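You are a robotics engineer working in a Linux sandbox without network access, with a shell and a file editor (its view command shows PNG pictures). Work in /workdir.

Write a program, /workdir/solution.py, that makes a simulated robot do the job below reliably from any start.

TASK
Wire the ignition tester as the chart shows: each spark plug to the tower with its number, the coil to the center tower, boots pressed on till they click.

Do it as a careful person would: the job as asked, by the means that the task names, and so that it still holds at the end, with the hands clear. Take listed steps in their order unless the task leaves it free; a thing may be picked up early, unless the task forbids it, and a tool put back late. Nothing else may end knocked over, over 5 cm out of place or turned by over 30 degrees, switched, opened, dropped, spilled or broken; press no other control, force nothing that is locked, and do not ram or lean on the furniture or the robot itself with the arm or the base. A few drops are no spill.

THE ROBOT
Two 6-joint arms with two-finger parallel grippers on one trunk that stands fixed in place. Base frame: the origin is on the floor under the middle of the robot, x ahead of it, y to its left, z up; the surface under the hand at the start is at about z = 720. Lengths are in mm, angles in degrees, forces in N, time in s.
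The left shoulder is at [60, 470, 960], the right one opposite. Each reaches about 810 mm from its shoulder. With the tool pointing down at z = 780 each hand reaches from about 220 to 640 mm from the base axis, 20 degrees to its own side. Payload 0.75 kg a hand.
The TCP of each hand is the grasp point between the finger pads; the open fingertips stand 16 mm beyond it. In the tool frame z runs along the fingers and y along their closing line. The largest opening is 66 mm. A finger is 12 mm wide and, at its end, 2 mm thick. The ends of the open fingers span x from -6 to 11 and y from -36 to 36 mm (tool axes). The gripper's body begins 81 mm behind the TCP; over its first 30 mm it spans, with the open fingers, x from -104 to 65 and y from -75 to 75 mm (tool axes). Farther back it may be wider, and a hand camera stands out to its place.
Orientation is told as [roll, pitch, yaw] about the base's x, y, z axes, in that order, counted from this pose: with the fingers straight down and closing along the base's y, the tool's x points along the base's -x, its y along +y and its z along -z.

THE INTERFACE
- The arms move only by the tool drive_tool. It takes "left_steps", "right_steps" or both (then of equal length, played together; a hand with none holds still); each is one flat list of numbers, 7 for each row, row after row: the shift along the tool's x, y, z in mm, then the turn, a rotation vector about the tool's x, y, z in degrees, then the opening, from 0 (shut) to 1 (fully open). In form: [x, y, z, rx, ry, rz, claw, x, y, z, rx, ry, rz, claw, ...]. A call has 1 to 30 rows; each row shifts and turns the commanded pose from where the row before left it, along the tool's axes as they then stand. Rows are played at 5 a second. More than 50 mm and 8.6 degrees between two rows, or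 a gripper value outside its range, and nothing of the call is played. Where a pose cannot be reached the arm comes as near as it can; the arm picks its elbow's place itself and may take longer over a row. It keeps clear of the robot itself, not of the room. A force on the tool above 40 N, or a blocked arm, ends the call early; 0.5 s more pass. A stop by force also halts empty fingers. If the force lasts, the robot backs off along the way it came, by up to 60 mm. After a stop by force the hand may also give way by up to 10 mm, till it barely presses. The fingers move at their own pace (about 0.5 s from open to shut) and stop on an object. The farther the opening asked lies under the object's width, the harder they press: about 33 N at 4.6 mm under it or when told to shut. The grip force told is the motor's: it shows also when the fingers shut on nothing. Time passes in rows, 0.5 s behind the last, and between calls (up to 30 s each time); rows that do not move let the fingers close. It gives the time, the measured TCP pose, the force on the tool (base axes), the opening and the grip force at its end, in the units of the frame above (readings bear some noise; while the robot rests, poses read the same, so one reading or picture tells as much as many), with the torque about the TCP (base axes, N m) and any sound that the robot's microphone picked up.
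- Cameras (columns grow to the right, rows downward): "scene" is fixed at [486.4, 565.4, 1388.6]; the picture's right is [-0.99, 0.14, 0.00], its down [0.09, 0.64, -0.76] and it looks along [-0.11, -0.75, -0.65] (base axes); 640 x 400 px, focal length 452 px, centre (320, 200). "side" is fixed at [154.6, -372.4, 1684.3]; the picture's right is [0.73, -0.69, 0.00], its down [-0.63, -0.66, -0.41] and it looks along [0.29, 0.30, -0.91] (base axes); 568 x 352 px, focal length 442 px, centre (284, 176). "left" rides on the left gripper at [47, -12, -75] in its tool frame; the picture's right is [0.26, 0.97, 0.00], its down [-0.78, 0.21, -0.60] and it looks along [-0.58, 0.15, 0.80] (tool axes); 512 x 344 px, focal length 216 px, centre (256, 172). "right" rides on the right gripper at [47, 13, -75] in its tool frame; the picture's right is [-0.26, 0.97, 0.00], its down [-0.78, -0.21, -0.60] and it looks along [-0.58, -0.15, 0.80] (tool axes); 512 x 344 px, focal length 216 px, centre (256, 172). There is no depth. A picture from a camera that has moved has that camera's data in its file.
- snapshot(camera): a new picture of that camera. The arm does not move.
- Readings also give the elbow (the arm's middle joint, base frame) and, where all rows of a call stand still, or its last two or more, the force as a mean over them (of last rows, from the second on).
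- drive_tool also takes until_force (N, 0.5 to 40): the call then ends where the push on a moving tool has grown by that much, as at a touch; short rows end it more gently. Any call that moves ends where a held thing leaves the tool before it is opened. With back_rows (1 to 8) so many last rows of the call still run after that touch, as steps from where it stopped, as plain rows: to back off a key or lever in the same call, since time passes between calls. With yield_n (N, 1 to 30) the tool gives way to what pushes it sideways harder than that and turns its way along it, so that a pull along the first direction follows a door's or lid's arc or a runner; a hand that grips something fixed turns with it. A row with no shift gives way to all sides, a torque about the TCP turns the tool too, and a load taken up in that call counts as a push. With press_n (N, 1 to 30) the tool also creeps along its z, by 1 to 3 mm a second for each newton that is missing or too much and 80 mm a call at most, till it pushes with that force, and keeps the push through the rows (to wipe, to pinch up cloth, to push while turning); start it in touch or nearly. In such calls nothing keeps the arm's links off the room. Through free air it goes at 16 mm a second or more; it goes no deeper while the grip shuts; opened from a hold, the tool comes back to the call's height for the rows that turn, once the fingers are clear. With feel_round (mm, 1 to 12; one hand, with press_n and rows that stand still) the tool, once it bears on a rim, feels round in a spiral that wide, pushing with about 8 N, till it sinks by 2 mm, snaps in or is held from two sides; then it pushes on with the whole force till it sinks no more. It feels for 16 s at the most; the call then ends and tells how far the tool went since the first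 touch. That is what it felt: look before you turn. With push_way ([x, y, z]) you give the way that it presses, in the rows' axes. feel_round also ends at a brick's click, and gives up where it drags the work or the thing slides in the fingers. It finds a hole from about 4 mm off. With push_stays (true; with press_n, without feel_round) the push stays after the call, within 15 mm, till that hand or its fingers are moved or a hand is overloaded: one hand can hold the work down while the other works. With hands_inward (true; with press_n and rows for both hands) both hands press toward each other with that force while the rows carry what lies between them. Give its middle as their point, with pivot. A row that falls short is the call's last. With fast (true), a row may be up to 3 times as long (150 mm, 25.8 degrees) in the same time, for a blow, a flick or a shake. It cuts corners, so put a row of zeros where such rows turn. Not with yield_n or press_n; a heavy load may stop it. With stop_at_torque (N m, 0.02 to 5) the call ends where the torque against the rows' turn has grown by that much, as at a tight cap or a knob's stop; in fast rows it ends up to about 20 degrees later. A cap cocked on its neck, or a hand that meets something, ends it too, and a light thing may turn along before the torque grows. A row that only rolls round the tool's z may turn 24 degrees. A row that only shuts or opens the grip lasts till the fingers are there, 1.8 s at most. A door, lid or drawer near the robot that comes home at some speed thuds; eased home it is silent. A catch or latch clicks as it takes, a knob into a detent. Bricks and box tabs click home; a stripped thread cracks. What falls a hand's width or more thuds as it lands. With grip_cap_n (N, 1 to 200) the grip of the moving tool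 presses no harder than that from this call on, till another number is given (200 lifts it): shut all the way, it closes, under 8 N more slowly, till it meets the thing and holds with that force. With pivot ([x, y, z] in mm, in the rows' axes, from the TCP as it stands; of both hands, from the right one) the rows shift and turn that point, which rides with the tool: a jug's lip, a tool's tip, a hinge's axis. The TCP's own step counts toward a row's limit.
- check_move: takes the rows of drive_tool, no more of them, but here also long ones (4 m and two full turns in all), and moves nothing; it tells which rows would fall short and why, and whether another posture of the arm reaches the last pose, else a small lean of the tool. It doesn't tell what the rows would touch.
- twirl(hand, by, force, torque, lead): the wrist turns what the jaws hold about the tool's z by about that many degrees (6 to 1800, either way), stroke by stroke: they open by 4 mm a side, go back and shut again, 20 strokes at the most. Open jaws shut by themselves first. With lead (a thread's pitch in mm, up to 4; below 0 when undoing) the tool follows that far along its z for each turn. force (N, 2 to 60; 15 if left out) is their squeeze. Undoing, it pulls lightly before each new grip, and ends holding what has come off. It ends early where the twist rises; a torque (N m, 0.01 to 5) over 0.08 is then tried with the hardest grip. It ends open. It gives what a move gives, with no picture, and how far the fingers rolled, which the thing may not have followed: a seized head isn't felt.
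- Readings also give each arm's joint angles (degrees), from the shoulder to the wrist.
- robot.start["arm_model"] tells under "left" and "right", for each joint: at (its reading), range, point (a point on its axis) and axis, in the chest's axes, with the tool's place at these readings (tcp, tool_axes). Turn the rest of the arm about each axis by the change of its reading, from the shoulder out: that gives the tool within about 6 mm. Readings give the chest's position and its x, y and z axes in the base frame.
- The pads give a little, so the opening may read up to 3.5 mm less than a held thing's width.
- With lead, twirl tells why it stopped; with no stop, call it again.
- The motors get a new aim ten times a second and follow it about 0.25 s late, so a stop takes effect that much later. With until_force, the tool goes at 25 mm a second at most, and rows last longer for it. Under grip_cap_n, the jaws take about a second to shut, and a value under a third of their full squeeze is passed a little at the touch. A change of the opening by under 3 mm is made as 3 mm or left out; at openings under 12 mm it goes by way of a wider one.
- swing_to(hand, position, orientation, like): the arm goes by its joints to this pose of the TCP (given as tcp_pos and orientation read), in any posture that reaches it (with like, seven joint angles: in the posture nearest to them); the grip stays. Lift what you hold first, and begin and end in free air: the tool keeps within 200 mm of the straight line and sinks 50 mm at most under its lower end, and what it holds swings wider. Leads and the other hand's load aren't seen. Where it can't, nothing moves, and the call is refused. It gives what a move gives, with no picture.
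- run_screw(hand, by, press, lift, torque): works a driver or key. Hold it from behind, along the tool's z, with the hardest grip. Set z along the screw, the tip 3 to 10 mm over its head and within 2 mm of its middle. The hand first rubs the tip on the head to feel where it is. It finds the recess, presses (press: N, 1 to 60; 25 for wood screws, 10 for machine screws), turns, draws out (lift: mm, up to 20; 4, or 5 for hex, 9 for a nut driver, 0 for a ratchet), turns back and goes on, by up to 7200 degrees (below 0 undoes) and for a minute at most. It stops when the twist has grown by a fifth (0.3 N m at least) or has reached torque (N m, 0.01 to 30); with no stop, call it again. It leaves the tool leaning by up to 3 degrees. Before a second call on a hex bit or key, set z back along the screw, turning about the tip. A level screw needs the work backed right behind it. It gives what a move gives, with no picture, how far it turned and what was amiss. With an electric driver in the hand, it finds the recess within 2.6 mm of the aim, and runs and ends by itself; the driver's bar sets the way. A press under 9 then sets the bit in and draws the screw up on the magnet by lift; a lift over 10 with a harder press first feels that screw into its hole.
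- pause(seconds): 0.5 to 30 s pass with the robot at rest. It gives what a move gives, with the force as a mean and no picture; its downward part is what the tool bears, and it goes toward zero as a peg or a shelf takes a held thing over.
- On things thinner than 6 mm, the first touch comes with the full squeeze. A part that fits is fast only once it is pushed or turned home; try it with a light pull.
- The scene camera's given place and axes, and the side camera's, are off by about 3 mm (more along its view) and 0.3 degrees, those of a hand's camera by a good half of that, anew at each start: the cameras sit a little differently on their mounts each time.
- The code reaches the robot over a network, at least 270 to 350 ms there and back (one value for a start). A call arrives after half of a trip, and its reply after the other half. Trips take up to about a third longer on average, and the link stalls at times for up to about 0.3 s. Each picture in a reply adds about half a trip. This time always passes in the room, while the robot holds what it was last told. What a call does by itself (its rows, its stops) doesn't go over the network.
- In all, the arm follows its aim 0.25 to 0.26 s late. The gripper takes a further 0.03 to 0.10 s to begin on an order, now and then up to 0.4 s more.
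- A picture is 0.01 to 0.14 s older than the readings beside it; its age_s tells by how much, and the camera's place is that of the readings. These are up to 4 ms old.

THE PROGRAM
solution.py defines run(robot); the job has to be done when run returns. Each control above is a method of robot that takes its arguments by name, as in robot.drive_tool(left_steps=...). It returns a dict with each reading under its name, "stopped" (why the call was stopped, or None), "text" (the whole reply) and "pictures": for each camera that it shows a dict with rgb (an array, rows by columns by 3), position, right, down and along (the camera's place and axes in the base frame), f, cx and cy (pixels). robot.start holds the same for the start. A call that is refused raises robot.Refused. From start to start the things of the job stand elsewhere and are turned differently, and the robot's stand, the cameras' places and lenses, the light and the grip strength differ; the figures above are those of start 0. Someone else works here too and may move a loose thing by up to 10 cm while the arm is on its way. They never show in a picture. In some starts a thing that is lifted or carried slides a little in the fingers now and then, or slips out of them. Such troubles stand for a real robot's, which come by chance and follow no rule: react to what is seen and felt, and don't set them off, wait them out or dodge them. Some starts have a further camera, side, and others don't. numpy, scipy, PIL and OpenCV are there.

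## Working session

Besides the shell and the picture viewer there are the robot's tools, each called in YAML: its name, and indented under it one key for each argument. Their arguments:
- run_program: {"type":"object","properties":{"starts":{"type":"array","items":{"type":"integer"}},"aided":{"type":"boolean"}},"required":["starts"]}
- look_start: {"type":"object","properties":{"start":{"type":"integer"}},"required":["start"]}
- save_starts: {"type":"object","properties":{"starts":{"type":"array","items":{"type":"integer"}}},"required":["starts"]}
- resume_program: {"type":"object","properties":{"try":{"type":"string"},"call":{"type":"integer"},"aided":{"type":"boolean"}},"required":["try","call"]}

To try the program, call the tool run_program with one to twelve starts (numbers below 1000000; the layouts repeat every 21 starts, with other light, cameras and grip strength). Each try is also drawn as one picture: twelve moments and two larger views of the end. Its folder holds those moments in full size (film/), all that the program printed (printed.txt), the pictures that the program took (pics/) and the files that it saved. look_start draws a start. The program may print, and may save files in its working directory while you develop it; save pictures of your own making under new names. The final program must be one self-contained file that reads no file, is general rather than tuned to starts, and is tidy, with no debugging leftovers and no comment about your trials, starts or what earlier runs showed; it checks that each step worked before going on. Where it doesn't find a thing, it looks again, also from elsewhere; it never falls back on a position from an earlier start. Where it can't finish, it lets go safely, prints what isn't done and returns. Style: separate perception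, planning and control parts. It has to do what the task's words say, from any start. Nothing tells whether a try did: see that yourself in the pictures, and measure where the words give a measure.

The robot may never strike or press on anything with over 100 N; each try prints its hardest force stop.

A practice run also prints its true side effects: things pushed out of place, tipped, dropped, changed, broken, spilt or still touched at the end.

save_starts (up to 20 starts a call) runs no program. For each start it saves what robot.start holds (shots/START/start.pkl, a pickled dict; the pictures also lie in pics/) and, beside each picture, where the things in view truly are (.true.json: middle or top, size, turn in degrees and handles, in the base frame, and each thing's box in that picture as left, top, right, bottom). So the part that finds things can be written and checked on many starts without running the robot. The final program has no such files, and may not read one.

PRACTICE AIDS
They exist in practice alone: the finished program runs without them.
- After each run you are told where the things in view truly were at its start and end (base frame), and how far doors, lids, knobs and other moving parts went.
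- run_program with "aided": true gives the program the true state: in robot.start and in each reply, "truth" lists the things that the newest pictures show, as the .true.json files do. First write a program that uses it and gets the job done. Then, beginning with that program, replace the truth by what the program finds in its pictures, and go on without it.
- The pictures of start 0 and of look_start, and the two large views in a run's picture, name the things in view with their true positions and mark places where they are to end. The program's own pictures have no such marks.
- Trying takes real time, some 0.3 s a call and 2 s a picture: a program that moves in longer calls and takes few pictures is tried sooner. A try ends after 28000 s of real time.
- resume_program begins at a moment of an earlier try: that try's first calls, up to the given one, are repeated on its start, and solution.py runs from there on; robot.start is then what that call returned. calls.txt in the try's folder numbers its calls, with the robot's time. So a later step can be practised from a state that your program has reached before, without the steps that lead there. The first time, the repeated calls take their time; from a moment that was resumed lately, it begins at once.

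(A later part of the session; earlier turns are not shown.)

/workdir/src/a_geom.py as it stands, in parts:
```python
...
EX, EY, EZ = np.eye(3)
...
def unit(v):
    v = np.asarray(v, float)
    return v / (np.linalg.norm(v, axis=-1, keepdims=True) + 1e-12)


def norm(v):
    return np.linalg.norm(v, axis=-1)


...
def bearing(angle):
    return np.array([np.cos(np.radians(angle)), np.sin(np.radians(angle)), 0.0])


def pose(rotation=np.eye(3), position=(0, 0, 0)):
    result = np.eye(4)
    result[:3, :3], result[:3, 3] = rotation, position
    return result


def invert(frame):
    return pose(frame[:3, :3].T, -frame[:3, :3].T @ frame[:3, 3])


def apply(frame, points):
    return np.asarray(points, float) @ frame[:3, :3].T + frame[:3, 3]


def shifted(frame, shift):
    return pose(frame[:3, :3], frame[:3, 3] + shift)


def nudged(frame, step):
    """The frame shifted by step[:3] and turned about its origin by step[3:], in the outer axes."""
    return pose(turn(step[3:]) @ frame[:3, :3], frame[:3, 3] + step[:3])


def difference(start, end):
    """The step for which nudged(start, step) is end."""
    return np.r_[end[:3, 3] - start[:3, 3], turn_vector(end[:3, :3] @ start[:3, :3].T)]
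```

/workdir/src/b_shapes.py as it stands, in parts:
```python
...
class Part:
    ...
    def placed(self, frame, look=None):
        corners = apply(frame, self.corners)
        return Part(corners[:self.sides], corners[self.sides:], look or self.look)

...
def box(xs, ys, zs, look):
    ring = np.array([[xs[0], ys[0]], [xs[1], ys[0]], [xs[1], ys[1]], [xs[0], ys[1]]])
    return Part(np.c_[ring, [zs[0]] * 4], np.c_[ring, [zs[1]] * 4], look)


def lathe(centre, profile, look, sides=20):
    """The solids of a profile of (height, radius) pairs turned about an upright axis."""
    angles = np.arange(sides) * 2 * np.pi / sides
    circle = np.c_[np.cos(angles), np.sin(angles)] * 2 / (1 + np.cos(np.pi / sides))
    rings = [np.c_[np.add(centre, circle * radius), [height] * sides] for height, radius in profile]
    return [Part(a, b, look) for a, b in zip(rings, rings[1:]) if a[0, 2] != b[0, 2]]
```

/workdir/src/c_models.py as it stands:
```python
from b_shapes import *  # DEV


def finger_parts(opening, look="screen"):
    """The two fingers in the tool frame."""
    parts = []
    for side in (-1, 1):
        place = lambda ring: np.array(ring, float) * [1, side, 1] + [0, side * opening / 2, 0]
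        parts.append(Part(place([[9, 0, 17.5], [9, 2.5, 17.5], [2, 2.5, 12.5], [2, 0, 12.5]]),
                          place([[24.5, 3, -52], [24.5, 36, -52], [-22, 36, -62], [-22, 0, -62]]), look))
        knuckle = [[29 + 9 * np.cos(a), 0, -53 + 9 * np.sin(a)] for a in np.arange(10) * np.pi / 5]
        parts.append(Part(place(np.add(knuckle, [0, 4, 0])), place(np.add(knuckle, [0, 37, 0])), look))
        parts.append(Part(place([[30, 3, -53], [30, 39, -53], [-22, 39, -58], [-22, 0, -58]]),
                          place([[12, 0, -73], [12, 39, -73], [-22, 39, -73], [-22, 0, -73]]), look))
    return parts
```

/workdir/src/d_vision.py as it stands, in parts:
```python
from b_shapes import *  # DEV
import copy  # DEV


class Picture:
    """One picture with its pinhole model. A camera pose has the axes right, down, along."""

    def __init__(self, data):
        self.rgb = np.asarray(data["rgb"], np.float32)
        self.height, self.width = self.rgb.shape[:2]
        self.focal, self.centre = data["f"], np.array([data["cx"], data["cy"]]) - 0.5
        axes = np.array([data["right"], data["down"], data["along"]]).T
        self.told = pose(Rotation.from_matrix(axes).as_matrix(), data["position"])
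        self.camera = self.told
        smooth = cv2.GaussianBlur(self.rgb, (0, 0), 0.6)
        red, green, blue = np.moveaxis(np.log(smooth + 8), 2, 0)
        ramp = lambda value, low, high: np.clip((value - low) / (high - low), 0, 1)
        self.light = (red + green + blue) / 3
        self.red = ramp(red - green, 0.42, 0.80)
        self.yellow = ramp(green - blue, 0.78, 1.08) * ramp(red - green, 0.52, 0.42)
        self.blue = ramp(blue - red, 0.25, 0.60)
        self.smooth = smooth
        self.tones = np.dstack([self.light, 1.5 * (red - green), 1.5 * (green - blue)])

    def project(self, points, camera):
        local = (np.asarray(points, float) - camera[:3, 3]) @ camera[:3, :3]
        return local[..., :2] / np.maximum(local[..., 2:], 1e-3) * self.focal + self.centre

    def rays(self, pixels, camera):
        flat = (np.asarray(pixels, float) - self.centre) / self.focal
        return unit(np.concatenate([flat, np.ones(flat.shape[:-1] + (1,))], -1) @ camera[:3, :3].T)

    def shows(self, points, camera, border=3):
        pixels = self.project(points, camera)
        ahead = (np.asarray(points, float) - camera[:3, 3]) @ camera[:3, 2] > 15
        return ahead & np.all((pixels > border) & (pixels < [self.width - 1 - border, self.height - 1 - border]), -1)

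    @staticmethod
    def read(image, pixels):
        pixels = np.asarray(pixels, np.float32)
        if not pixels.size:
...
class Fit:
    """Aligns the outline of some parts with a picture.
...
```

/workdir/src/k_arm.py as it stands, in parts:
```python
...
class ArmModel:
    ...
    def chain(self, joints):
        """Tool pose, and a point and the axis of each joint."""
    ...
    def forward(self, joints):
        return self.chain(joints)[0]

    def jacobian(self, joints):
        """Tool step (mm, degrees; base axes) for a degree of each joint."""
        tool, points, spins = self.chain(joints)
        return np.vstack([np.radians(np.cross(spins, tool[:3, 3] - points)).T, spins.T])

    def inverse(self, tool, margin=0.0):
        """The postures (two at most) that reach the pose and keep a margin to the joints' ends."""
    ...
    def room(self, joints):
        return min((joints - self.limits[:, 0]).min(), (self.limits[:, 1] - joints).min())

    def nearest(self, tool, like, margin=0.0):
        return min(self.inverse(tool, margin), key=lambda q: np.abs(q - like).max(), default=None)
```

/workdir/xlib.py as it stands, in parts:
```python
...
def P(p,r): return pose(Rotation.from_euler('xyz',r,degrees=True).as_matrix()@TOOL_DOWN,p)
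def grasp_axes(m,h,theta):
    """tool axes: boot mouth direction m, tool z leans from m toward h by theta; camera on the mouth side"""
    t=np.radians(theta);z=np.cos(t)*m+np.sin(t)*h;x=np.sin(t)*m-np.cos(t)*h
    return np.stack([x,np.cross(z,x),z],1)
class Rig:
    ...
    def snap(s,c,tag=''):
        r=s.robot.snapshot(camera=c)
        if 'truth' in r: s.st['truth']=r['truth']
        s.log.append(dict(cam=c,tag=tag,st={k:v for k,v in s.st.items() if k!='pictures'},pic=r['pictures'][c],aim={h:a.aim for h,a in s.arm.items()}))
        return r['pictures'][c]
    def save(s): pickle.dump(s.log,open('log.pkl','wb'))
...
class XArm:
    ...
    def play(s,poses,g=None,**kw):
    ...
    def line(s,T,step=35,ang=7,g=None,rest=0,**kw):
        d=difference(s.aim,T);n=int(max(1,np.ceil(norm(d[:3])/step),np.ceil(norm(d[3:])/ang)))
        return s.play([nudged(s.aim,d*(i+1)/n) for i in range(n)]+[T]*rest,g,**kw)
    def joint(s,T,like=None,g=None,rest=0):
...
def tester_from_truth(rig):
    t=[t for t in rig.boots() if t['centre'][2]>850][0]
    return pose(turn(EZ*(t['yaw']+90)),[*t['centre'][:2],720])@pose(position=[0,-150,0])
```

View /workdir/v/a.png

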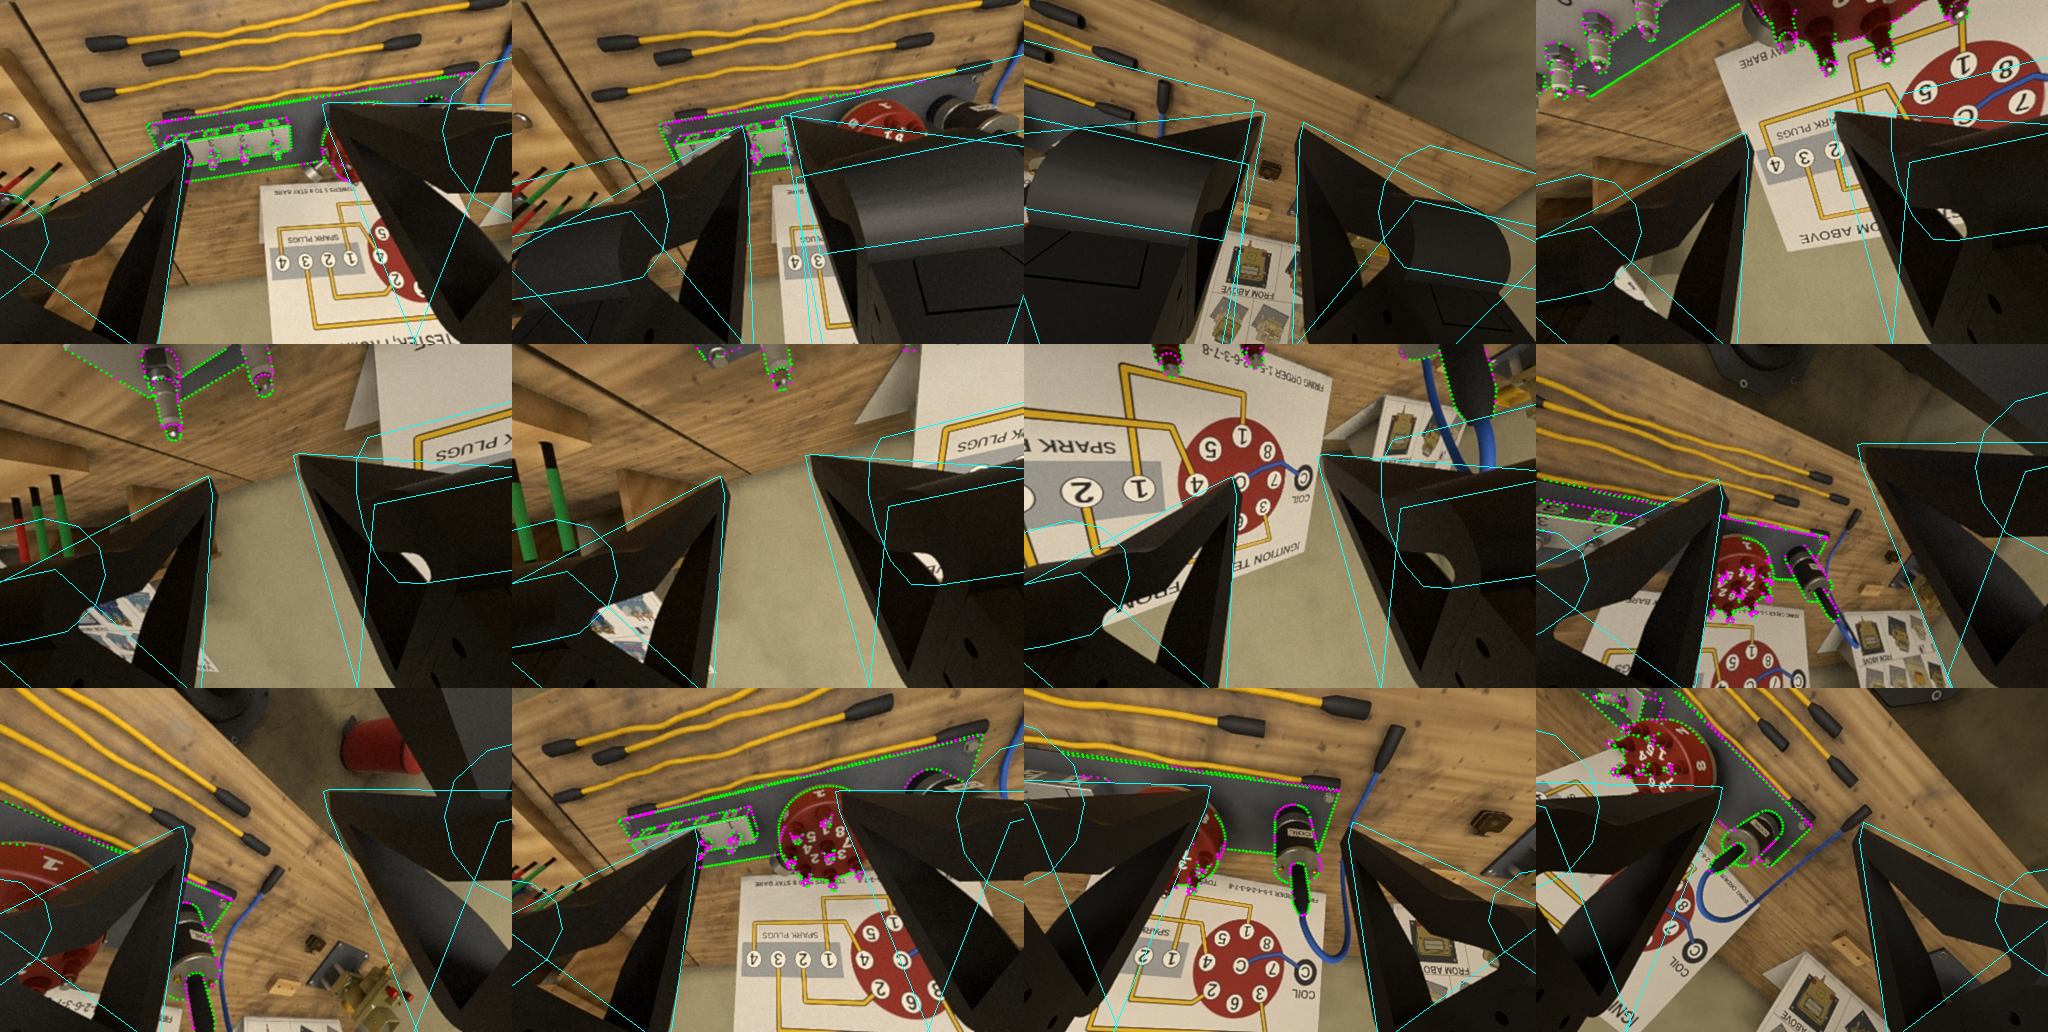

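```bash
cd /workdir
python3 - <<'E'
s=open('/workdir/src/c_models.py').read()
s=s.replace("[29 + 9 * np.cos(a), 0, -53 + 9 * np.sin(a)]","[26 + 7 * np.cos(a), 0, -53 + 7 * np.sin(a)]").replace("[[30, 3, -53], [30, 39, -53], [-22, 39, -58], [-22, 0, -58]]","[[26, 3, -55], [26, 39, -55], [-22, 39, -58], [-22, 0, -58]]")
s=s.replace('''import *  # DEV

''','''import *  # DEV

# The bench frame has its origin on the table under the middle of the distributor cap,
# x toward the chart, y toward the coil and z up.

FIRING_ORDER = "15426378"
TOWER_TIP, PLUG_TIP = 136.0, 83.0
POST_TIPS = {"tower " + name: np.r_[-44 * bearing(45 * k)[:2], TOWER_TIP] for k, name in enumerate(FIRING_ORDER)}
POST_TIPS["center tower"] = np.array([0.0, 0.0, TOWER_TIP])
POST_TIPS.update({f"plug {k + 1}": np.array([0.0, -129.5 - 50 * k, PLUG_TIP]) for k in range(4)})
COIL_MOUTH = np.array([0.0, 150.0, 119.0])
PLATE_TOP = 6.0

BOOT_LENGTH, BOOT_RADIUS, CABLE_RADIUS = 52.0, 9.0, 4.0
BOOT_PROFILE = [(0, BOOT_RADIUS), (37, BOOT_RADIUS), (BOOT_LENGTH, 5.0)]


def boot_frame(mouth, way):
    """The frame of a boot: its origin is the middle of its mouth, and its z runs back toward the cable."""
    z = -unit(way)
    x = unit(np.cross(EX if abs(z[0]) < 0.9 else EY, z))
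    return pose(np.stack([x, np.cross(z, x), z], 1), mouth)


def boot_parts(frame=np.eye(4), look="dark"):
    return [part.placed(frame) for part in lathe((0, 0), BOOT_PROFILE, look)]


def tester_parts():
    parts = [box((-55, 69.5), (-334, 205), (0, PLATE_TOP), "plate"),
             box((-30, 15), (-306, -102), (PLATE_TOP, 40.6), "block")]
    parts += lathe((0, 0), [(68.8, 58.8), (103, 56.2), (108, 50.4)], "red", 40)
    parts += lathe((0, 0), [(PLATE_TOP, 30), (62, 45), (62, 58), (68.8, 58)], "screen")
    parts += lathe(COIL_MOUTH[:2], [(PLATE_TOP, 27), (110.6, 27)], "coil", 24)
    for name, (x, y, z) in POST_TIPS.items():
        if "plug" in name:
            parts.append(box((-30.3, -30), (y - 11, y + 11), (12, 36.3), "label"))
            parts += lathe((x, y), [(40.6, 8.4), (49, 8.4), (49, 7.4), (55, 7.4)], "steel", 12)
            parts += lathe((x, y), [(55, 5.5), (62.5, 5.5), (62.5, 5), (75.3, 5), (77.3, 3.8)], "china", 12)
        else:
            parts += lathe((x, y), [(108, 8.4), (115, 7.4), (115, 4.9), (130, 4.9)], "red", 12)
        parts += lathe((x, y), [(z - 6, 3.25), (z - 1.2, 3.25), (z, 2)], "steel", 12)
    return parts + boot_parts(boot_frame(COIL_MOUTH, -EZ))

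''',1)
open('/workdir/src/c_models.py','w').write(s)
s=open('/workdir/src/k_arm.py').read()
s+='''
    def gravity_share(self, joints):
        """The weight's torque on each joint, as a share of the most that it gets."""
        tool, points, spins = self.chain(joints)
        centres = [(points[1] + points[2]) / 2, (points[2] + points[3]) / 2, apply(tool, [0, 0, -110])]
        torques = sum(-np.cross(spins, centre - points)[:, 2] * (np.arange(6) <= last)
                      for centre, last in zip(centres, (1, 2, 5)))
        return torques / [1, 900, 500, 90, 90, 1]
'''
open('/workdir/src/k_arm.py','w').write(s)
E
cat > src/l_calib.py <<'E'
from k_arm import *  # DEV
from c_models import *  # DEV
from d_vision import *  # DEV


class Calibration:
    """Where a hand truly is on the bench, learnt by a Kalman filter from its camera's views of the tester.

    The unknowns are the arm's place, each joint's offset, sag and gain, and the camera's seat.
    """

    SPREAD = np.r_[4, 4, 3, 0.3, 0.3, 0.6, 1.2, 1.0, 1.0, 3.0, 2.5, 3.0, 0.02, 0.2, 0.2, 0.4, 0.4, 0.02,
                   [0.004] * 6, 1.2, 1.2, 1.2, 0.15, 0.15, 0.15]
    SCATTER = np.array([0.4, 0.4, 0.4, 0.15, 0.15, 0.15])
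    MIDDLE = np.array([30.0, 30, 90, 0, 50, 50])

    def __init__(self, model, base, mount):
        self.model, self.base, self.told_mount = model, base, mount
        self.x, self.covariance = np.zeros(len(self.SPREAD)), np.diag(self.SPREAD ** 2)
        self.views = 0

    def offsets(self, joints, x):
        return x[6:12] + x[12:18] * self.model.gravity_share(joints) + x[18:24] * (joints - self.MIDDLE)

    def origin(self, x=None):
        """The robot's base frame on the bench."""
        return nudged(np.eye(4), (self.x if x is None else x)[:6]) @ self.base

    def mount(self, x=None):
        return nudged(self.told_mount, (self.x if x is None else x)[24:])

    def tool(self, joints, x=None):
        x = self.x if x is None else x
        return self.origin(x) @ self.model.forward(joints + self.offsets(joints, x))

    def postures(self, tool, margin=3.0):
        """The joint readings at which the tool truly has this pose."""
        found = [q - self.offsets(q, self.x) for q in self.model.inverse(invert(self.origin()) @ tool, -8)]
        return [q for q in found if self.model.room(q) >= margin]

    def posture(self, tool, like, margin=3.0):
        return min(self.postures(tool, margin), key=lambda q: np.abs(q - like).max(), default=None)

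    def observe(self, picture, joints, parts, blinds):
        """Place the picture's camera on the bench, and learn from it if the tester is seen well."""
        tool, mount = self.tool(joints), self.mount()
        moved = lambda x: self.tool(joints, x) @ self.mount(x) @ invert(mount)
        slopes = np.stack([difference(tool, moved(self.x + step)) / step.sum()
                           for step in np.diag(self.SPREAD * 0.01)], 1)
        prior = slopes @ self.covariance @ slopes.T + np.diag(self.SCATTER ** 2)
        root = np.linalg.cholesky(prior)
        fit = Fit(picture, parts, lambda x: nudged(tool, root @ x) @ mount, 6,
                  [part.placed(invert(mount)) for part in blinds])
        picture.camera, picture.fit = tool @ mount, fit
        picture.placed = fit.quality > 0.42 and fit.count >= (25 if self.views >= 3 else 120) and fit.x @ fit.x < 40
        if picture.placed:
            gain = self.covariance @ slopes.T @ np.linalg.inv(prior)
            posterior = root @ np.linalg.inv(np.eye(6) + fit.information) @ root.T
            self.x = self.x + gain @ root @ fit.x
            self.covariance += np.diag((0.01 * self.SPREAD) ** 2) - gain @ (prior - posterior) @ gain.T
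            self.views += 1
            picture.camera = fit.camera
        return picture.placed
E
cat >> xlib.py <<'E'

from l_calib import *
TESTER=tester_parts()
class Rig2(Rig):
    def __init__(s,robot,Tt=None):
        super().__init__(robot);s.Tt=tester_from_truth(s) if Tt is None else Tt;s.extra=[]
        for h,a in s.arm.items():
            pk=robot.start['pictures'].get(h) or s.snap(h)
            a.cal=Calibration(a.m,invert(s.Tt),invert(a.tool)@Picture(pk).told)
    def qq(s,h):
        a=s.arm[h];q=a.q;d=difference(a.m.forward(q),a.tool);J=a.m.jacobian(q);w=np.array([1/.4]*3+[1/.06]*3)
        return q+np.linalg.solve((J*w[:,None]).T@(J*w[:,None])+np.eye(6)/.05**2,(J*w[:,None]).T@(d*w))
    def true(s,h): return s.arm[h].cal.tool(s.qq(h))
    def look(s,h,tag='',held=None):
        a=s.arm[h];pic=Picture(s.snap(h,tag));bl=finger_parts(s.st[h+'_grip_width'])+([] if held is None else [p.placed(held) for p in lathe((0,0),[(-3,12),(55,12)],'screen')])
        T0=s.true(h);ok=a.cal.observe(pic,s.qq(h),TESTER+s.extra,bl);pic.tool=pic.camera@invert(a.cal.mount())
        s.log[-1].update(camera=pic.camera,mount=a.cal.mount(),ok=ok,Tt=s.Tt)
        print('  look',tag,ok,'q%.2f'%pic.fit.quality,pic.fit.count,difference(T0,pic.tool).round(1))
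        return pic
    def go(s,h,T,like=None,**kw):
        a=s.arm[h];q=a.cal.posture(T,a.q if like is None else like)
        if q is None: print('unreach',T[:3,3]);return False
        return a.joint(a.m.forward(q),like=q,**kw)
    def aim_for(s,h,T): a=s.arm[h];return a.m.forward(a.cal.posture(T,a.q,0))
    def settle(s,h,T,n=4,tol=.8):
        a=s.arm[h]
        for i in range(n):
            e=difference(s.true(h),T)
            if norm(e[:3])<tol and norm(e[3:])<1: break
            qc=a.m.nearest(a.aim,a.q);dq=a.cal.posture(T,a.q,0)-s.qq(h)
            a.play([a.m.forward(qc+dq)]*2)
        print('  settle',i,difference(s.true(h),T).round(1))
    def tboots(s):
        t=s.st['truth'];out=[]
        for k,b in enumerate(t):
            if b['name']=='lead boot': out.append((apply(invert(s.Tt),b['centre']).round(1).tolist(),b['yaw'],b.get('tilt')))
        return out
E
cat > solution.py <<'E'
import sys; sys.path.insert(0,'/workdir')
from xlib import *
TH=52
def run(robot):
    rig=Rig2(robot);R,L=rig.arm['right'],rig.arm['left'];Tt=rig.Tt
    try: main(rig,R,L,Tt)
    finally: rig.save()
def main(rig,R,L,Tt):
    L.joint(P([300,350,1000],[0,0,0]))
    for T in (P([400,-250,960],[0,0,0]),P([400,-120,920],[0,-15,45]),Tt@pose(grasp_axes(-EZ,bearing(-10),55),[-110,0,170]),Tt@pose(grasp_axes(-EZ,bearing(-10),55),[-80,-200,120])):
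        R.joint(T,rest=1);rig.look('right','cal')
    c=apply(invert(Tt),[408,-343,729]);m=invert(Tt)[:3,:3]@bearing(-89)
    G=pose(grasp_axes(m,-EZ,TH),c+m*26-m*32+[0,0,1])
    rig.go('right',shifted(G,[0,0,120]),g=.6);rig.look('right','above')
    rig.go('right',shifted(G,[0,0,35]),rest=1);rig.look('right','near')
    R.line(rig.aim_for('right',G),step=10,rest=1);rig.settle('right',G,3,1.2);print(R.force);pic=rig.look('right','at')
    R.line(R.aim,g=0,rest=3);print('grip',rig.st['right_grip_width'],rig.st['right_grasp_force']);rig.look('right','shut');rig.snap('scene')
    held=invert(G)@boot_frame(c+m*26,m)
    rig.go('right',shifted(G,[0,0,140]));rig.snap('right','lift')
    tip=POST_TIPS['plug 4']
    def at(z,back=0): return pose(grasp_axes(-EZ,bearing(-10),TH),tip+[-back,0,32+z])
    rig.go('right',at(60,50));rig.go('right',at(10,50),rest=1);rig.look('right','stand',held);rig.snap('scene')
    rig.go('right',at(10),rest=1);rig.settle('right',at(8));pic=rig.look('right','hover',held);rig.snap('side')
    b=min(rig.tboots(),key=lambda b:norm(np.array(b[0])-tip-[0,0,34]));print('boot',b,'expected',apply(pic.tool@held,[0,0,26]),rig.st['right_grip_width'])
    print('q',R.q)
    way=R.aim[:3,:3].T@(R.cal.origin()[:3,:3].T@-EZ)
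    for k in range(12):
        R.line(shifted(R.aim,[0,0,-4]),rest=1);e=difference(at(0),rig.true('right'));rig.snap('right','push') if k%3==2 else 0
        print(k,e.round(1),'F',R.force,'T',rig.st['right_wrist_torque'],min(rig.tboots(),key=lambda b:norm(np.array(b[0])-tip-[0,0,14])))
        if 'click' in rig.st['text'] or rig.st['stopped']: break
    R.line(R.aim,g=.6,rest=2);R.line(shifted(R.aim,R.aim[:3,:3]@[0,0,-50]+[0,0,20]));rig.look('right','after');rig.snap('scene');rig.snap('side')
    print(rig.tboots())
E
```

```text
(no output)
```

run_program:
  starts: [3]
  aided: true

```text
start 3: the program ran to its end; ended at 65 s after 52 calls; force stops 1, the hardest at 48 N; side effects: none; picture: runs/005_start3/film.png
truly, at the start (base frame, mm): plug lead middle [324.0, -56.0, 725.0]; lead boot middle [321.0, 168.0, 729.0], turned 1.0 degrees; lead boot middle [325.0, -280.0, 729.0], turned 1.0 degrees; plug lead middle [372.0, -65.0, 725.0]; lead boot middle [366.0, 159.0, 729.0], turned 1.0 degrees; lead boot middle [374.0, -289.0, 729.0], turned 1.0 degrees; plug lead middle [404.0, -119.0, 725.0]; lead boot middle [400.0, 105.0, 729.0], turned 1.0 degrees; lead boot middle [408.0, -343.0, 729.0], turned 1.0 degrees; plug lead middle [442.0, -67.0, 725.0]; lead boot middle [438.0, 157.0, 729.0], turned 1.0 degrees; lead boot middle [448.0, -291.0, 729.0], turned 1.0 degrees; coil lead middle [524.0, 199.0, 816.0]; lead boot middle [515.0, 133.0, 865.0], turned -89.0 degrees; lead boot middle [399.0, 226.0, 729.0], turned -90.0 degrees; green-banded pushrod middle [506.0, -504.0, 809.0], turned -89.0 degrees
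truly, at the end (base frame, mm): plug lead middle [324.0, -56.0, 725.0]; lead boot middle [321.0, 168.0, 729.0], turned 1.0 degrees; lead boot middle [325.0, -280.0, 729.0], turned 1.0 degrees; plug lead middle [372.0, -65.0, 725.0]; lead boot middle [366.0, 159.0, 729.0], turned 1.0 degrees; lead boot middle [374.0, -289.0, 729.0], turned 1.0 degrees; plug lead middle [585.0, -200.0, 730.0]; lead boot middle [447.0, -25.0, 735.0], turned -134.0 degrees; lead boot middle [684.0, -399.0, 729.0], turned 18.0 degrees; plug lead middle [443.0, -67.0, 725.0]; lead boot middle [438.0, 157.0, 729.0], turned 2.0 degrees; lead boot middle [448.0, -291.0, 729.0], turned 1.0 degrees; coil lead middle [524.0, 199.0, 816.0]; lead boot middle [515.0, 133.0, 865.0], turned -89.0 degrees; lead boot middle [399.0, 226.0, 729.0], turned -90.0 degrees; green-banded pushrod middle [506.0, -504.0, 809.0], turned -89.0 degrees
  -279.12  116.85] 16.2
q [ 32.7  25.6 117.5  80.  -32.5 -50.5]
   ! 44.7 ['stops so far: 1, the hardest at 48 N']
0 [ 0.3  0.6  4.3  0.2  0.  -0. ] F [-5.5 -3.   5.1] T [0.07, 0.11, -0.02] ([4.5, -280.1, 112.0], -166.0, 6)
   ! 45.9 ['stops so far: 1, the hardest at 48 N']
1 [ 0.6  0.8  1.5  0.3 -0.   0. ] F [-4.4 -2.8  5.5] T [0.18, 0.22, 0.11] ([4.5, -279.1, 109.0], -166.0, 6)
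   ! 47.1 ['stops so far: 1, the hardest at 48 N']
2 [ 1.4  1.2  1.4  0.  -0.5  0.3] F [-9.5 -4.6 12.1] T [0.06, 0.41, 0.07] ([5.5, -279.2, 109.0], -166.0, 6)
   ! 48.7 ['stops so far: 1, the hardest at 48 N']
3 [ 2.4  1.5  1.3 -0.  -0.9  0.3] F [-13.9  -5.3  13.3] T [-0.23, 0.09, -0.15] ([6.5, -279.2, 109.0], -166.0, 5)
   ! 49.9 ['stops so far: 1, the hardest at 48 N']
4 [ 5.   1.4  0.1  0.3 -1.4  0.2] F [-9.7 -4.9 16.1] T [0.06, 0.35, 0.06] ([9.5, -279.2, 108.0], -166.0, 0)
   ! 51.2 ['stops so far: 1, the hardest at 48 N']
5 [ 5.7  1.6 -0.2  0.2 -1.7  0.3] F [-9.8 -6.3 18.1] T [0.03, 0.37, 0.09] ([10.5, -279.2, 108.0], -166.0, 2)
   ! 52.9 ['stops so far: 1, the hardest at 48 N']
6 [ 8.1  1.7 -1.8  0.2 -2.2  0.3] F [-9.6 -5.4 20.9] T [-0.03, 0.35, 0.07] ([12.5, -279.3, 107.0], -165.0, 7)
   ! 54.1 ['stops so far: 1, the hardest at 48 N']
7 [10.6  1.3 -2.9  0.3 -2.6  0.2] F [-6.7 -5.3 21.5] T [-0.02, 0.31, 0.09] ([15.5, -279.3, 106.0], -164.0, 13)
   ! 55.3 ['stops so far: 1, the hardest at 48 N']
8 [11.9  1.1 -4.2  0.5 -3.   0.1] F [-5.6 -5.8 22.7] T [0.02, 0.33, 0.05] ([17.5, -279.4, 105.0], -164.0, 17)
   ! 56.9 ['stops so far: 1, the hardest at 48 N']
9 [14.5  0.8 -6.6  0.8 -3.3 -0. ] F [-2.4 -3.7 21.8] T [0.04, 0.27, 0.07] ([20.5, -280.4, 103.0], -163.0, 24)
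   ! 58.1 ['stops so far: 1, the hardest at 48 N']
10 [16.2 -0.2 -9.3  0.9 -3.6 -0.2] F [ 1.6 -3.1 19.9] T [0.09, 0.19, 0.02] ([23.5, -280.5, 100.0], -161.0, 32)
   ! 59.4 ['stops so far: 1, the hardest at 48 N']
11 [ 17.8  -0.5 -13.1   1.1  -3.7  -0.5] F [ 4.6 -2.1 18.3] T [0.08, 0.14, -0.04] ([26.5, -281.5, 96.0], -158.0, 42)
   ! 61.7 ['stops so far: 1, the hardest at 48 N']
   ! 62.9 ['stops so far: 1, the hardest at 48 N']
  look after True q0.61 144 [-0.7 -0.4 -0.4 -0.   0.1 -0.1]
[([-193.4, 188.4, 9.0], 1.0, 90), ([-197.2, -259.6, 9.0], 1.0, 90), ([-148.5, 178.6, 9.0], 1.0, 90), ([-148.3, -269.5, 9.0], 1.0, 90), ([-70.7, -6.8, 15.0], -134.0, 91), ([159.7, -384.9, 9.0], 18.0, 92), ([-76.6, 175.3, 9.0], 2.0, 90), ([-74.4, -272.8, 9.0], 1.0, 90), ([-0.0, 150.0, 145.0], -89.0, 0), ([-114.4, 245.0, 9.0], -90.0, 92)]
```

```bash
cd /workdir && ls && ls runs && wc -l src/*.py *.py
```

```text
__pycache__
ana1.pkl
ana1.py
ana2.py
ba0.py
dev.py
dump.py
fit.pkl
fitmodel.py
init_poses.pkl
model0.py
mont.py
pics
rect.py
runs
shots
solution.py
src
start0
t1.py
t2.py
t3.py
v
xlib.py
zoom.py
002_start0
003_start0
004_start10
004_start3
004_start7
005_start3
   70 src/a_geom.py
   49 src/b_shapes.py
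   57 src/c_models.py
  209 src/d_vision.py
   74 src/k_arm.py
   63 src/l_calib.py
   29 ana1.py
   34 ana2.py
   41 ba0.py
   16 dev.py
   10 dump.py
   85 fitmodel.py
   21 model0.py
   18 mont.py
   17 rect.py
   32 solution.py
   19 t1.py
    5 t2.py
   16 t3.py
   94 xlib.py
   10 zoom.py
  969 total
```

```bash
cd /workdir && cat solution.py && cat xlib.py
```

```text
import sys; sys.path.insert(0,'/workdir')
from xlib import *
TH=52
def run(robot):
    rig=Rig2(robot);R,L=rig.arm['right'],rig.arm['left'];Tt=rig.Tt
    try: main(rig,R,L,Tt)
    finally: rig.save()
def main(rig,R,L,Tt):
    L.joint(P([300,350,1000],[0,0,0]))
    for T in (P([400,-250,960],[0,0,0]),P([400,-120,920],[0,-15,45]),Tt@pose(grasp_axes(-EZ,bearing(-10),55),[-110,0,170]),Tt@pose(grasp_axes(-EZ,bearing(-10),55),[-80,-200,120])):
        R.joint(T,rest=1);rig.look('right','cal')
    c=apply(invert(Tt),[408,-343,729]);m=invert(Tt)[:3,:3]@bearing(-89)
    G=pose(grasp_axes(m,-EZ,TH),c+m*26-m*32+[0,0,1])
    rig.go('right',shifted(G,[0,0,120]),g=.6);rig.look('right','above')
    rig.go('right',shifted(G,[0,0,35]),rest=1);rig.look('right','near')
    R.line(rig.aim_for('right',G),step=10,rest=1);rig.settle('right',G,3,1.2);print(R.force);pic=rig.look('right','at')
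    R.line(R.aim,g=0,rest=3);print('grip',rig.st['right_grip_width'],rig.st['right_grasp_force']);rig.look('right','shut');rig.snap('scene')
    held=invert(G)@boot_frame(c+m*26,m)
    rig.go('right',shifted(G,[0,0,140]));rig.snap('right','lift')
    tip=POST_TIPS['plug 4']
    def at(z,back=0): return pose(grasp_axes(-EZ,bearing(-10),TH),tip+[-back,0,32+z])
    rig.go('right',at(60,50));rig.go('right',at(10,50),rest=1);rig.look('right','stand',held);rig.snap('scene')
    rig.go('right',at(10),rest=1);rig.settle('right',at(8));pic=rig.look('right','hover',held);rig.snap('side')
    b=min(rig.tboots(),key=lambda b:norm(np.array(b[0])-tip-[0,0,34]));print('boot',b,'expected',apply(pic.tool@held,[0,0,26]),rig.st['right_grip_width'])
    print('q',R.q)
    way=R.aim[:3,:3].T@(R.cal.origin()[:3,:3].T@-EZ)
    for k in range(12):
        R.line(shifted(R.aim,[0,0,-4]),rest=1);e=difference(at(0),rig.true('right'));rig.snap('right','push') if k%3==2 else 0
        print(k,e.round(1),'F',R.force,'T',rig.st['right_wrist_torque'],min(rig.tboots(),key=lambda b:norm(np.array(b[0])-tip-[0,0,14])))
        if 'click' in rig.st['text'] or rig.st['stopped']: break
    R.line(R.aim,g=.6,rest=2);R.line(shifted(R.aim,R.aim[:3,:3]@[0,0,-50]+[0,0,20]));rig.look('right','after');rig.snap('scene');rig.snap('side')
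    print(rig.tboots())
import sys,pickle,os; sys.path[:0]=['/workdir/src','/workdir']
from k_arm import *
np.set_printoptions(precision=2,suppress=True,linewidth=200)
def P(p,r): return pose(Rotation.from_euler('xyz',r,degrees=True).as_matrix()@TOOL_DOWN,p)
def grasp_axes(m,h,theta):
    """tool axes: boot mouth direction m, tool z leans from m toward h by theta; camera on the mouth side"""
    t=np.radians(theta);z=np.cos(t)*m+np.sin(t)*h;x=np.sin(t)*m-np.cos(t)*h
    return np.stack([x,np.cross(z,x),z],1)
class Rig:
    def __init__(s,robot):
        s.robot=robot;s.st=robot.start;s.log=[]
        s.arm={h:XArm(s,h) for h in('left','right')}
    def snap(s,c,tag=''):
        r=s.robot.snapshot(camera=c)
        if 'truth' in r: s.st['truth']=r['truth']
        s.log.append(dict(cam=c,tag=tag,st={k:v for k,v in s.st.items() if k!='pictures'},pic=r['pictures'][c],aim={h:a.aim for h,a in s.arm.items()}))
        return r['pictures'][c]
    def save(s): pickle.dump(s.log,open('log.pkl','wb'))
    def boots(s):
        t=s.st['truth'];t=t['things'] if isinstance(t,dict) else t
        return [b for b in t if b['name']=='lead boot']
class XArm:
    def __init__(s,rig,h):
        s.rig=rig;s.h=h;s.m=ArmModel(rig.st,h) if 'arm_model' in rig.st else ArmModel(pickle.load(open('/workdir/shots/0/start.pkl','rb')),h);s.aim=s.tool;s.g=rig.st[h+'_grip_width']/66 if rig.st[h+'_grasp_force']<5 else 0
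    @property
    def tool(s): return P(s.rig.st[s.h+'_tcp_pos'],s.rig.st[s.h+'_orientation'])
    @property
    def q(s): return np.array(s.rig.st[s.h+'_joint angles'])[s.m.REAL_JOINTS]
    @property
    def force(s): return np.array(s.rig.st.get(s.h+'_mean force',s.rig.st[s.h+'_force']))
    def play(s,poses,g=None,**kw):
        if g is not None: s.g=g
        for k in range(0,len(poses),30):
            rows=[]
            for T in poses[k:k+30]:
                d=invert(s.aim)@T;rows+=list(d[:3,3])+list(turn_vector(d[:3,:3]))+[min(1,s.g)];s.aim=T
            st=s.rig.st=s.rig.robot.drive_tool(**{s.h+'_steps':[float(x) for x in rows]},**kw)
            extra=[l for l in st['text'].split('\n') if not l.startswith(('t:','left_','right_','chest',s.h+' joints allow'))]
            if extra: print('   !',st['t'],extra)
            if 'measured one' in st['text'] or 'short by' in st['text']: s.aim=s.tool;return False
        return True
    def line(s,T,step=35,ang=7,g=None,rest=0,**kw):
        d=difference(s.aim,T);n=int(max(1,np.ceil(norm(d[:3])/step),np.ceil(norm(d[3:])/ang)))
        return s.play([nudged(s.aim,d*(i+1)/n) for i in range(n)]+[T]*rest,g,**kw)
    def joint(s,T,like=None,g=None,rest=0):
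        q0=s.m.nearest(s.aim,s.q);q0=s.q if q0 is None else q0
        q1=s.m.nearest(T,q0 if like is None else like,2)
        if q1 is None: print('unreachable',T[:3,3]);return False
        for n in range(1,90):
            Ts=[s.aim]+[s.m.forward(q0+(q1-q0)*(i+1)/n) for i in range(n)];D=np.array([difference(a,b) for a,b in zip(Ts,Ts[1:])])
            if norm(D[:,:3]).max()<40 and norm(D[:,3:]).max()<8 and abs(q1-q0).max()/n<12: break
        ok=s.play(Ts[1:]+[Ts[-1]]*rest,g)
        if abs(s.q-q1).max()>5: print('   posture off',s.q,q1)
        return ok
def tester_from_truth(rig):
    t=[t for t in rig.boots() if t['centre'][2]>850][0]
    return pose(turn(EZ*(t['yaw']+90)),[*t['centre'][:2],720])@pose(position=[0,-150,0])

from l_calib import *
TESTER=tester_parts()
class Rig2(Rig):
    def __init__(s,robot,Tt=None):
        super().__init__(robot);s.Tt=tester_from_truth(s) if Tt is None else Tt;s.extra=[]
        for h,a in s.arm.items():
            pk=robot.start['pictures'].get(h) or s.snap(h)
            a.cal=Calibration(a.m,invert(s.Tt),invert(a.tool)@Picture(pk).told)
    def qq(s,h):
        a=s.arm[h];q=a.q;d=difference(a.m.forward(q),a.tool);J=a.m.jacobian(q);w=np.array([1/.4]*3+[1/.06]*3)
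        return q+np.linalg.solve((J*w[:,None]).T@(J*w[:,None])+np.eye(6)/.05**2,(J*w[:,None]).T@(d*w))
    def true(s,h): return s.arm[h].cal.tool(s.qq(h))
    def look(s,h,tag='',held=None):
        a=s.arm[h];pic=Picture(s.snap(h,tag));bl=finger_parts(s.st[h+'_grip_width'])+([] if held is None else [p.placed(held) for p in lathe((0,0),[(-3,12),(55,12)],'screen')])
        T0=s.true(h);ok=a.cal.observe(pic,s.qq(h),TESTER+s.extra,bl);pic.tool=pic.camera@invert(a.cal.mount())
        s.log[-1].update(camera=pic.camera,mount=a.cal.mount(),ok=ok,Tt=s.Tt)
        print('  look',tag,ok,'q%.2f'%pic.fit.quality,pic.fit.count,difference(T0,pic.tool).round(1))
        return pic
    def go(s,h,T,like=None,**kw):
        a=s.arm[h];q=a.cal.posture(T,a.q if like is None else like)
        if q is None: print('unreach',T[:3,3]);return False
        return a.joint(a.m.forward(q),like=q,**kw)
    def aim_for(s,h,T): a=s.arm[h];return a.m.forward(a.cal.posture(T,a.q,0))
    def settle(s,h,T,n=4,tol=.8):
        a=s.arm[h]
        for i in range(n):
            e=difference(s.true(h),T)
            if norm(e[:3])<tol and norm(e[3:])<1: break
            qc=a.m.nearest(a.aim,a.q);dq=a.cal.posture(T,a.q,0)-s.qq(h)
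            a.play([a.m.forward(qc+dq)]*2)
        print('  settle',i,difference(s.true(h),T).round(1))
    def tboots(s):
        t=s.st['truth'];out=[]
        for k,b in enumerate(t):
            if b['name']=='lead boot': out.append((apply(invert(s.Tt),b['centre']).round(1).tolist(),b['yaw'],b.get('tilt')))
        return out
```

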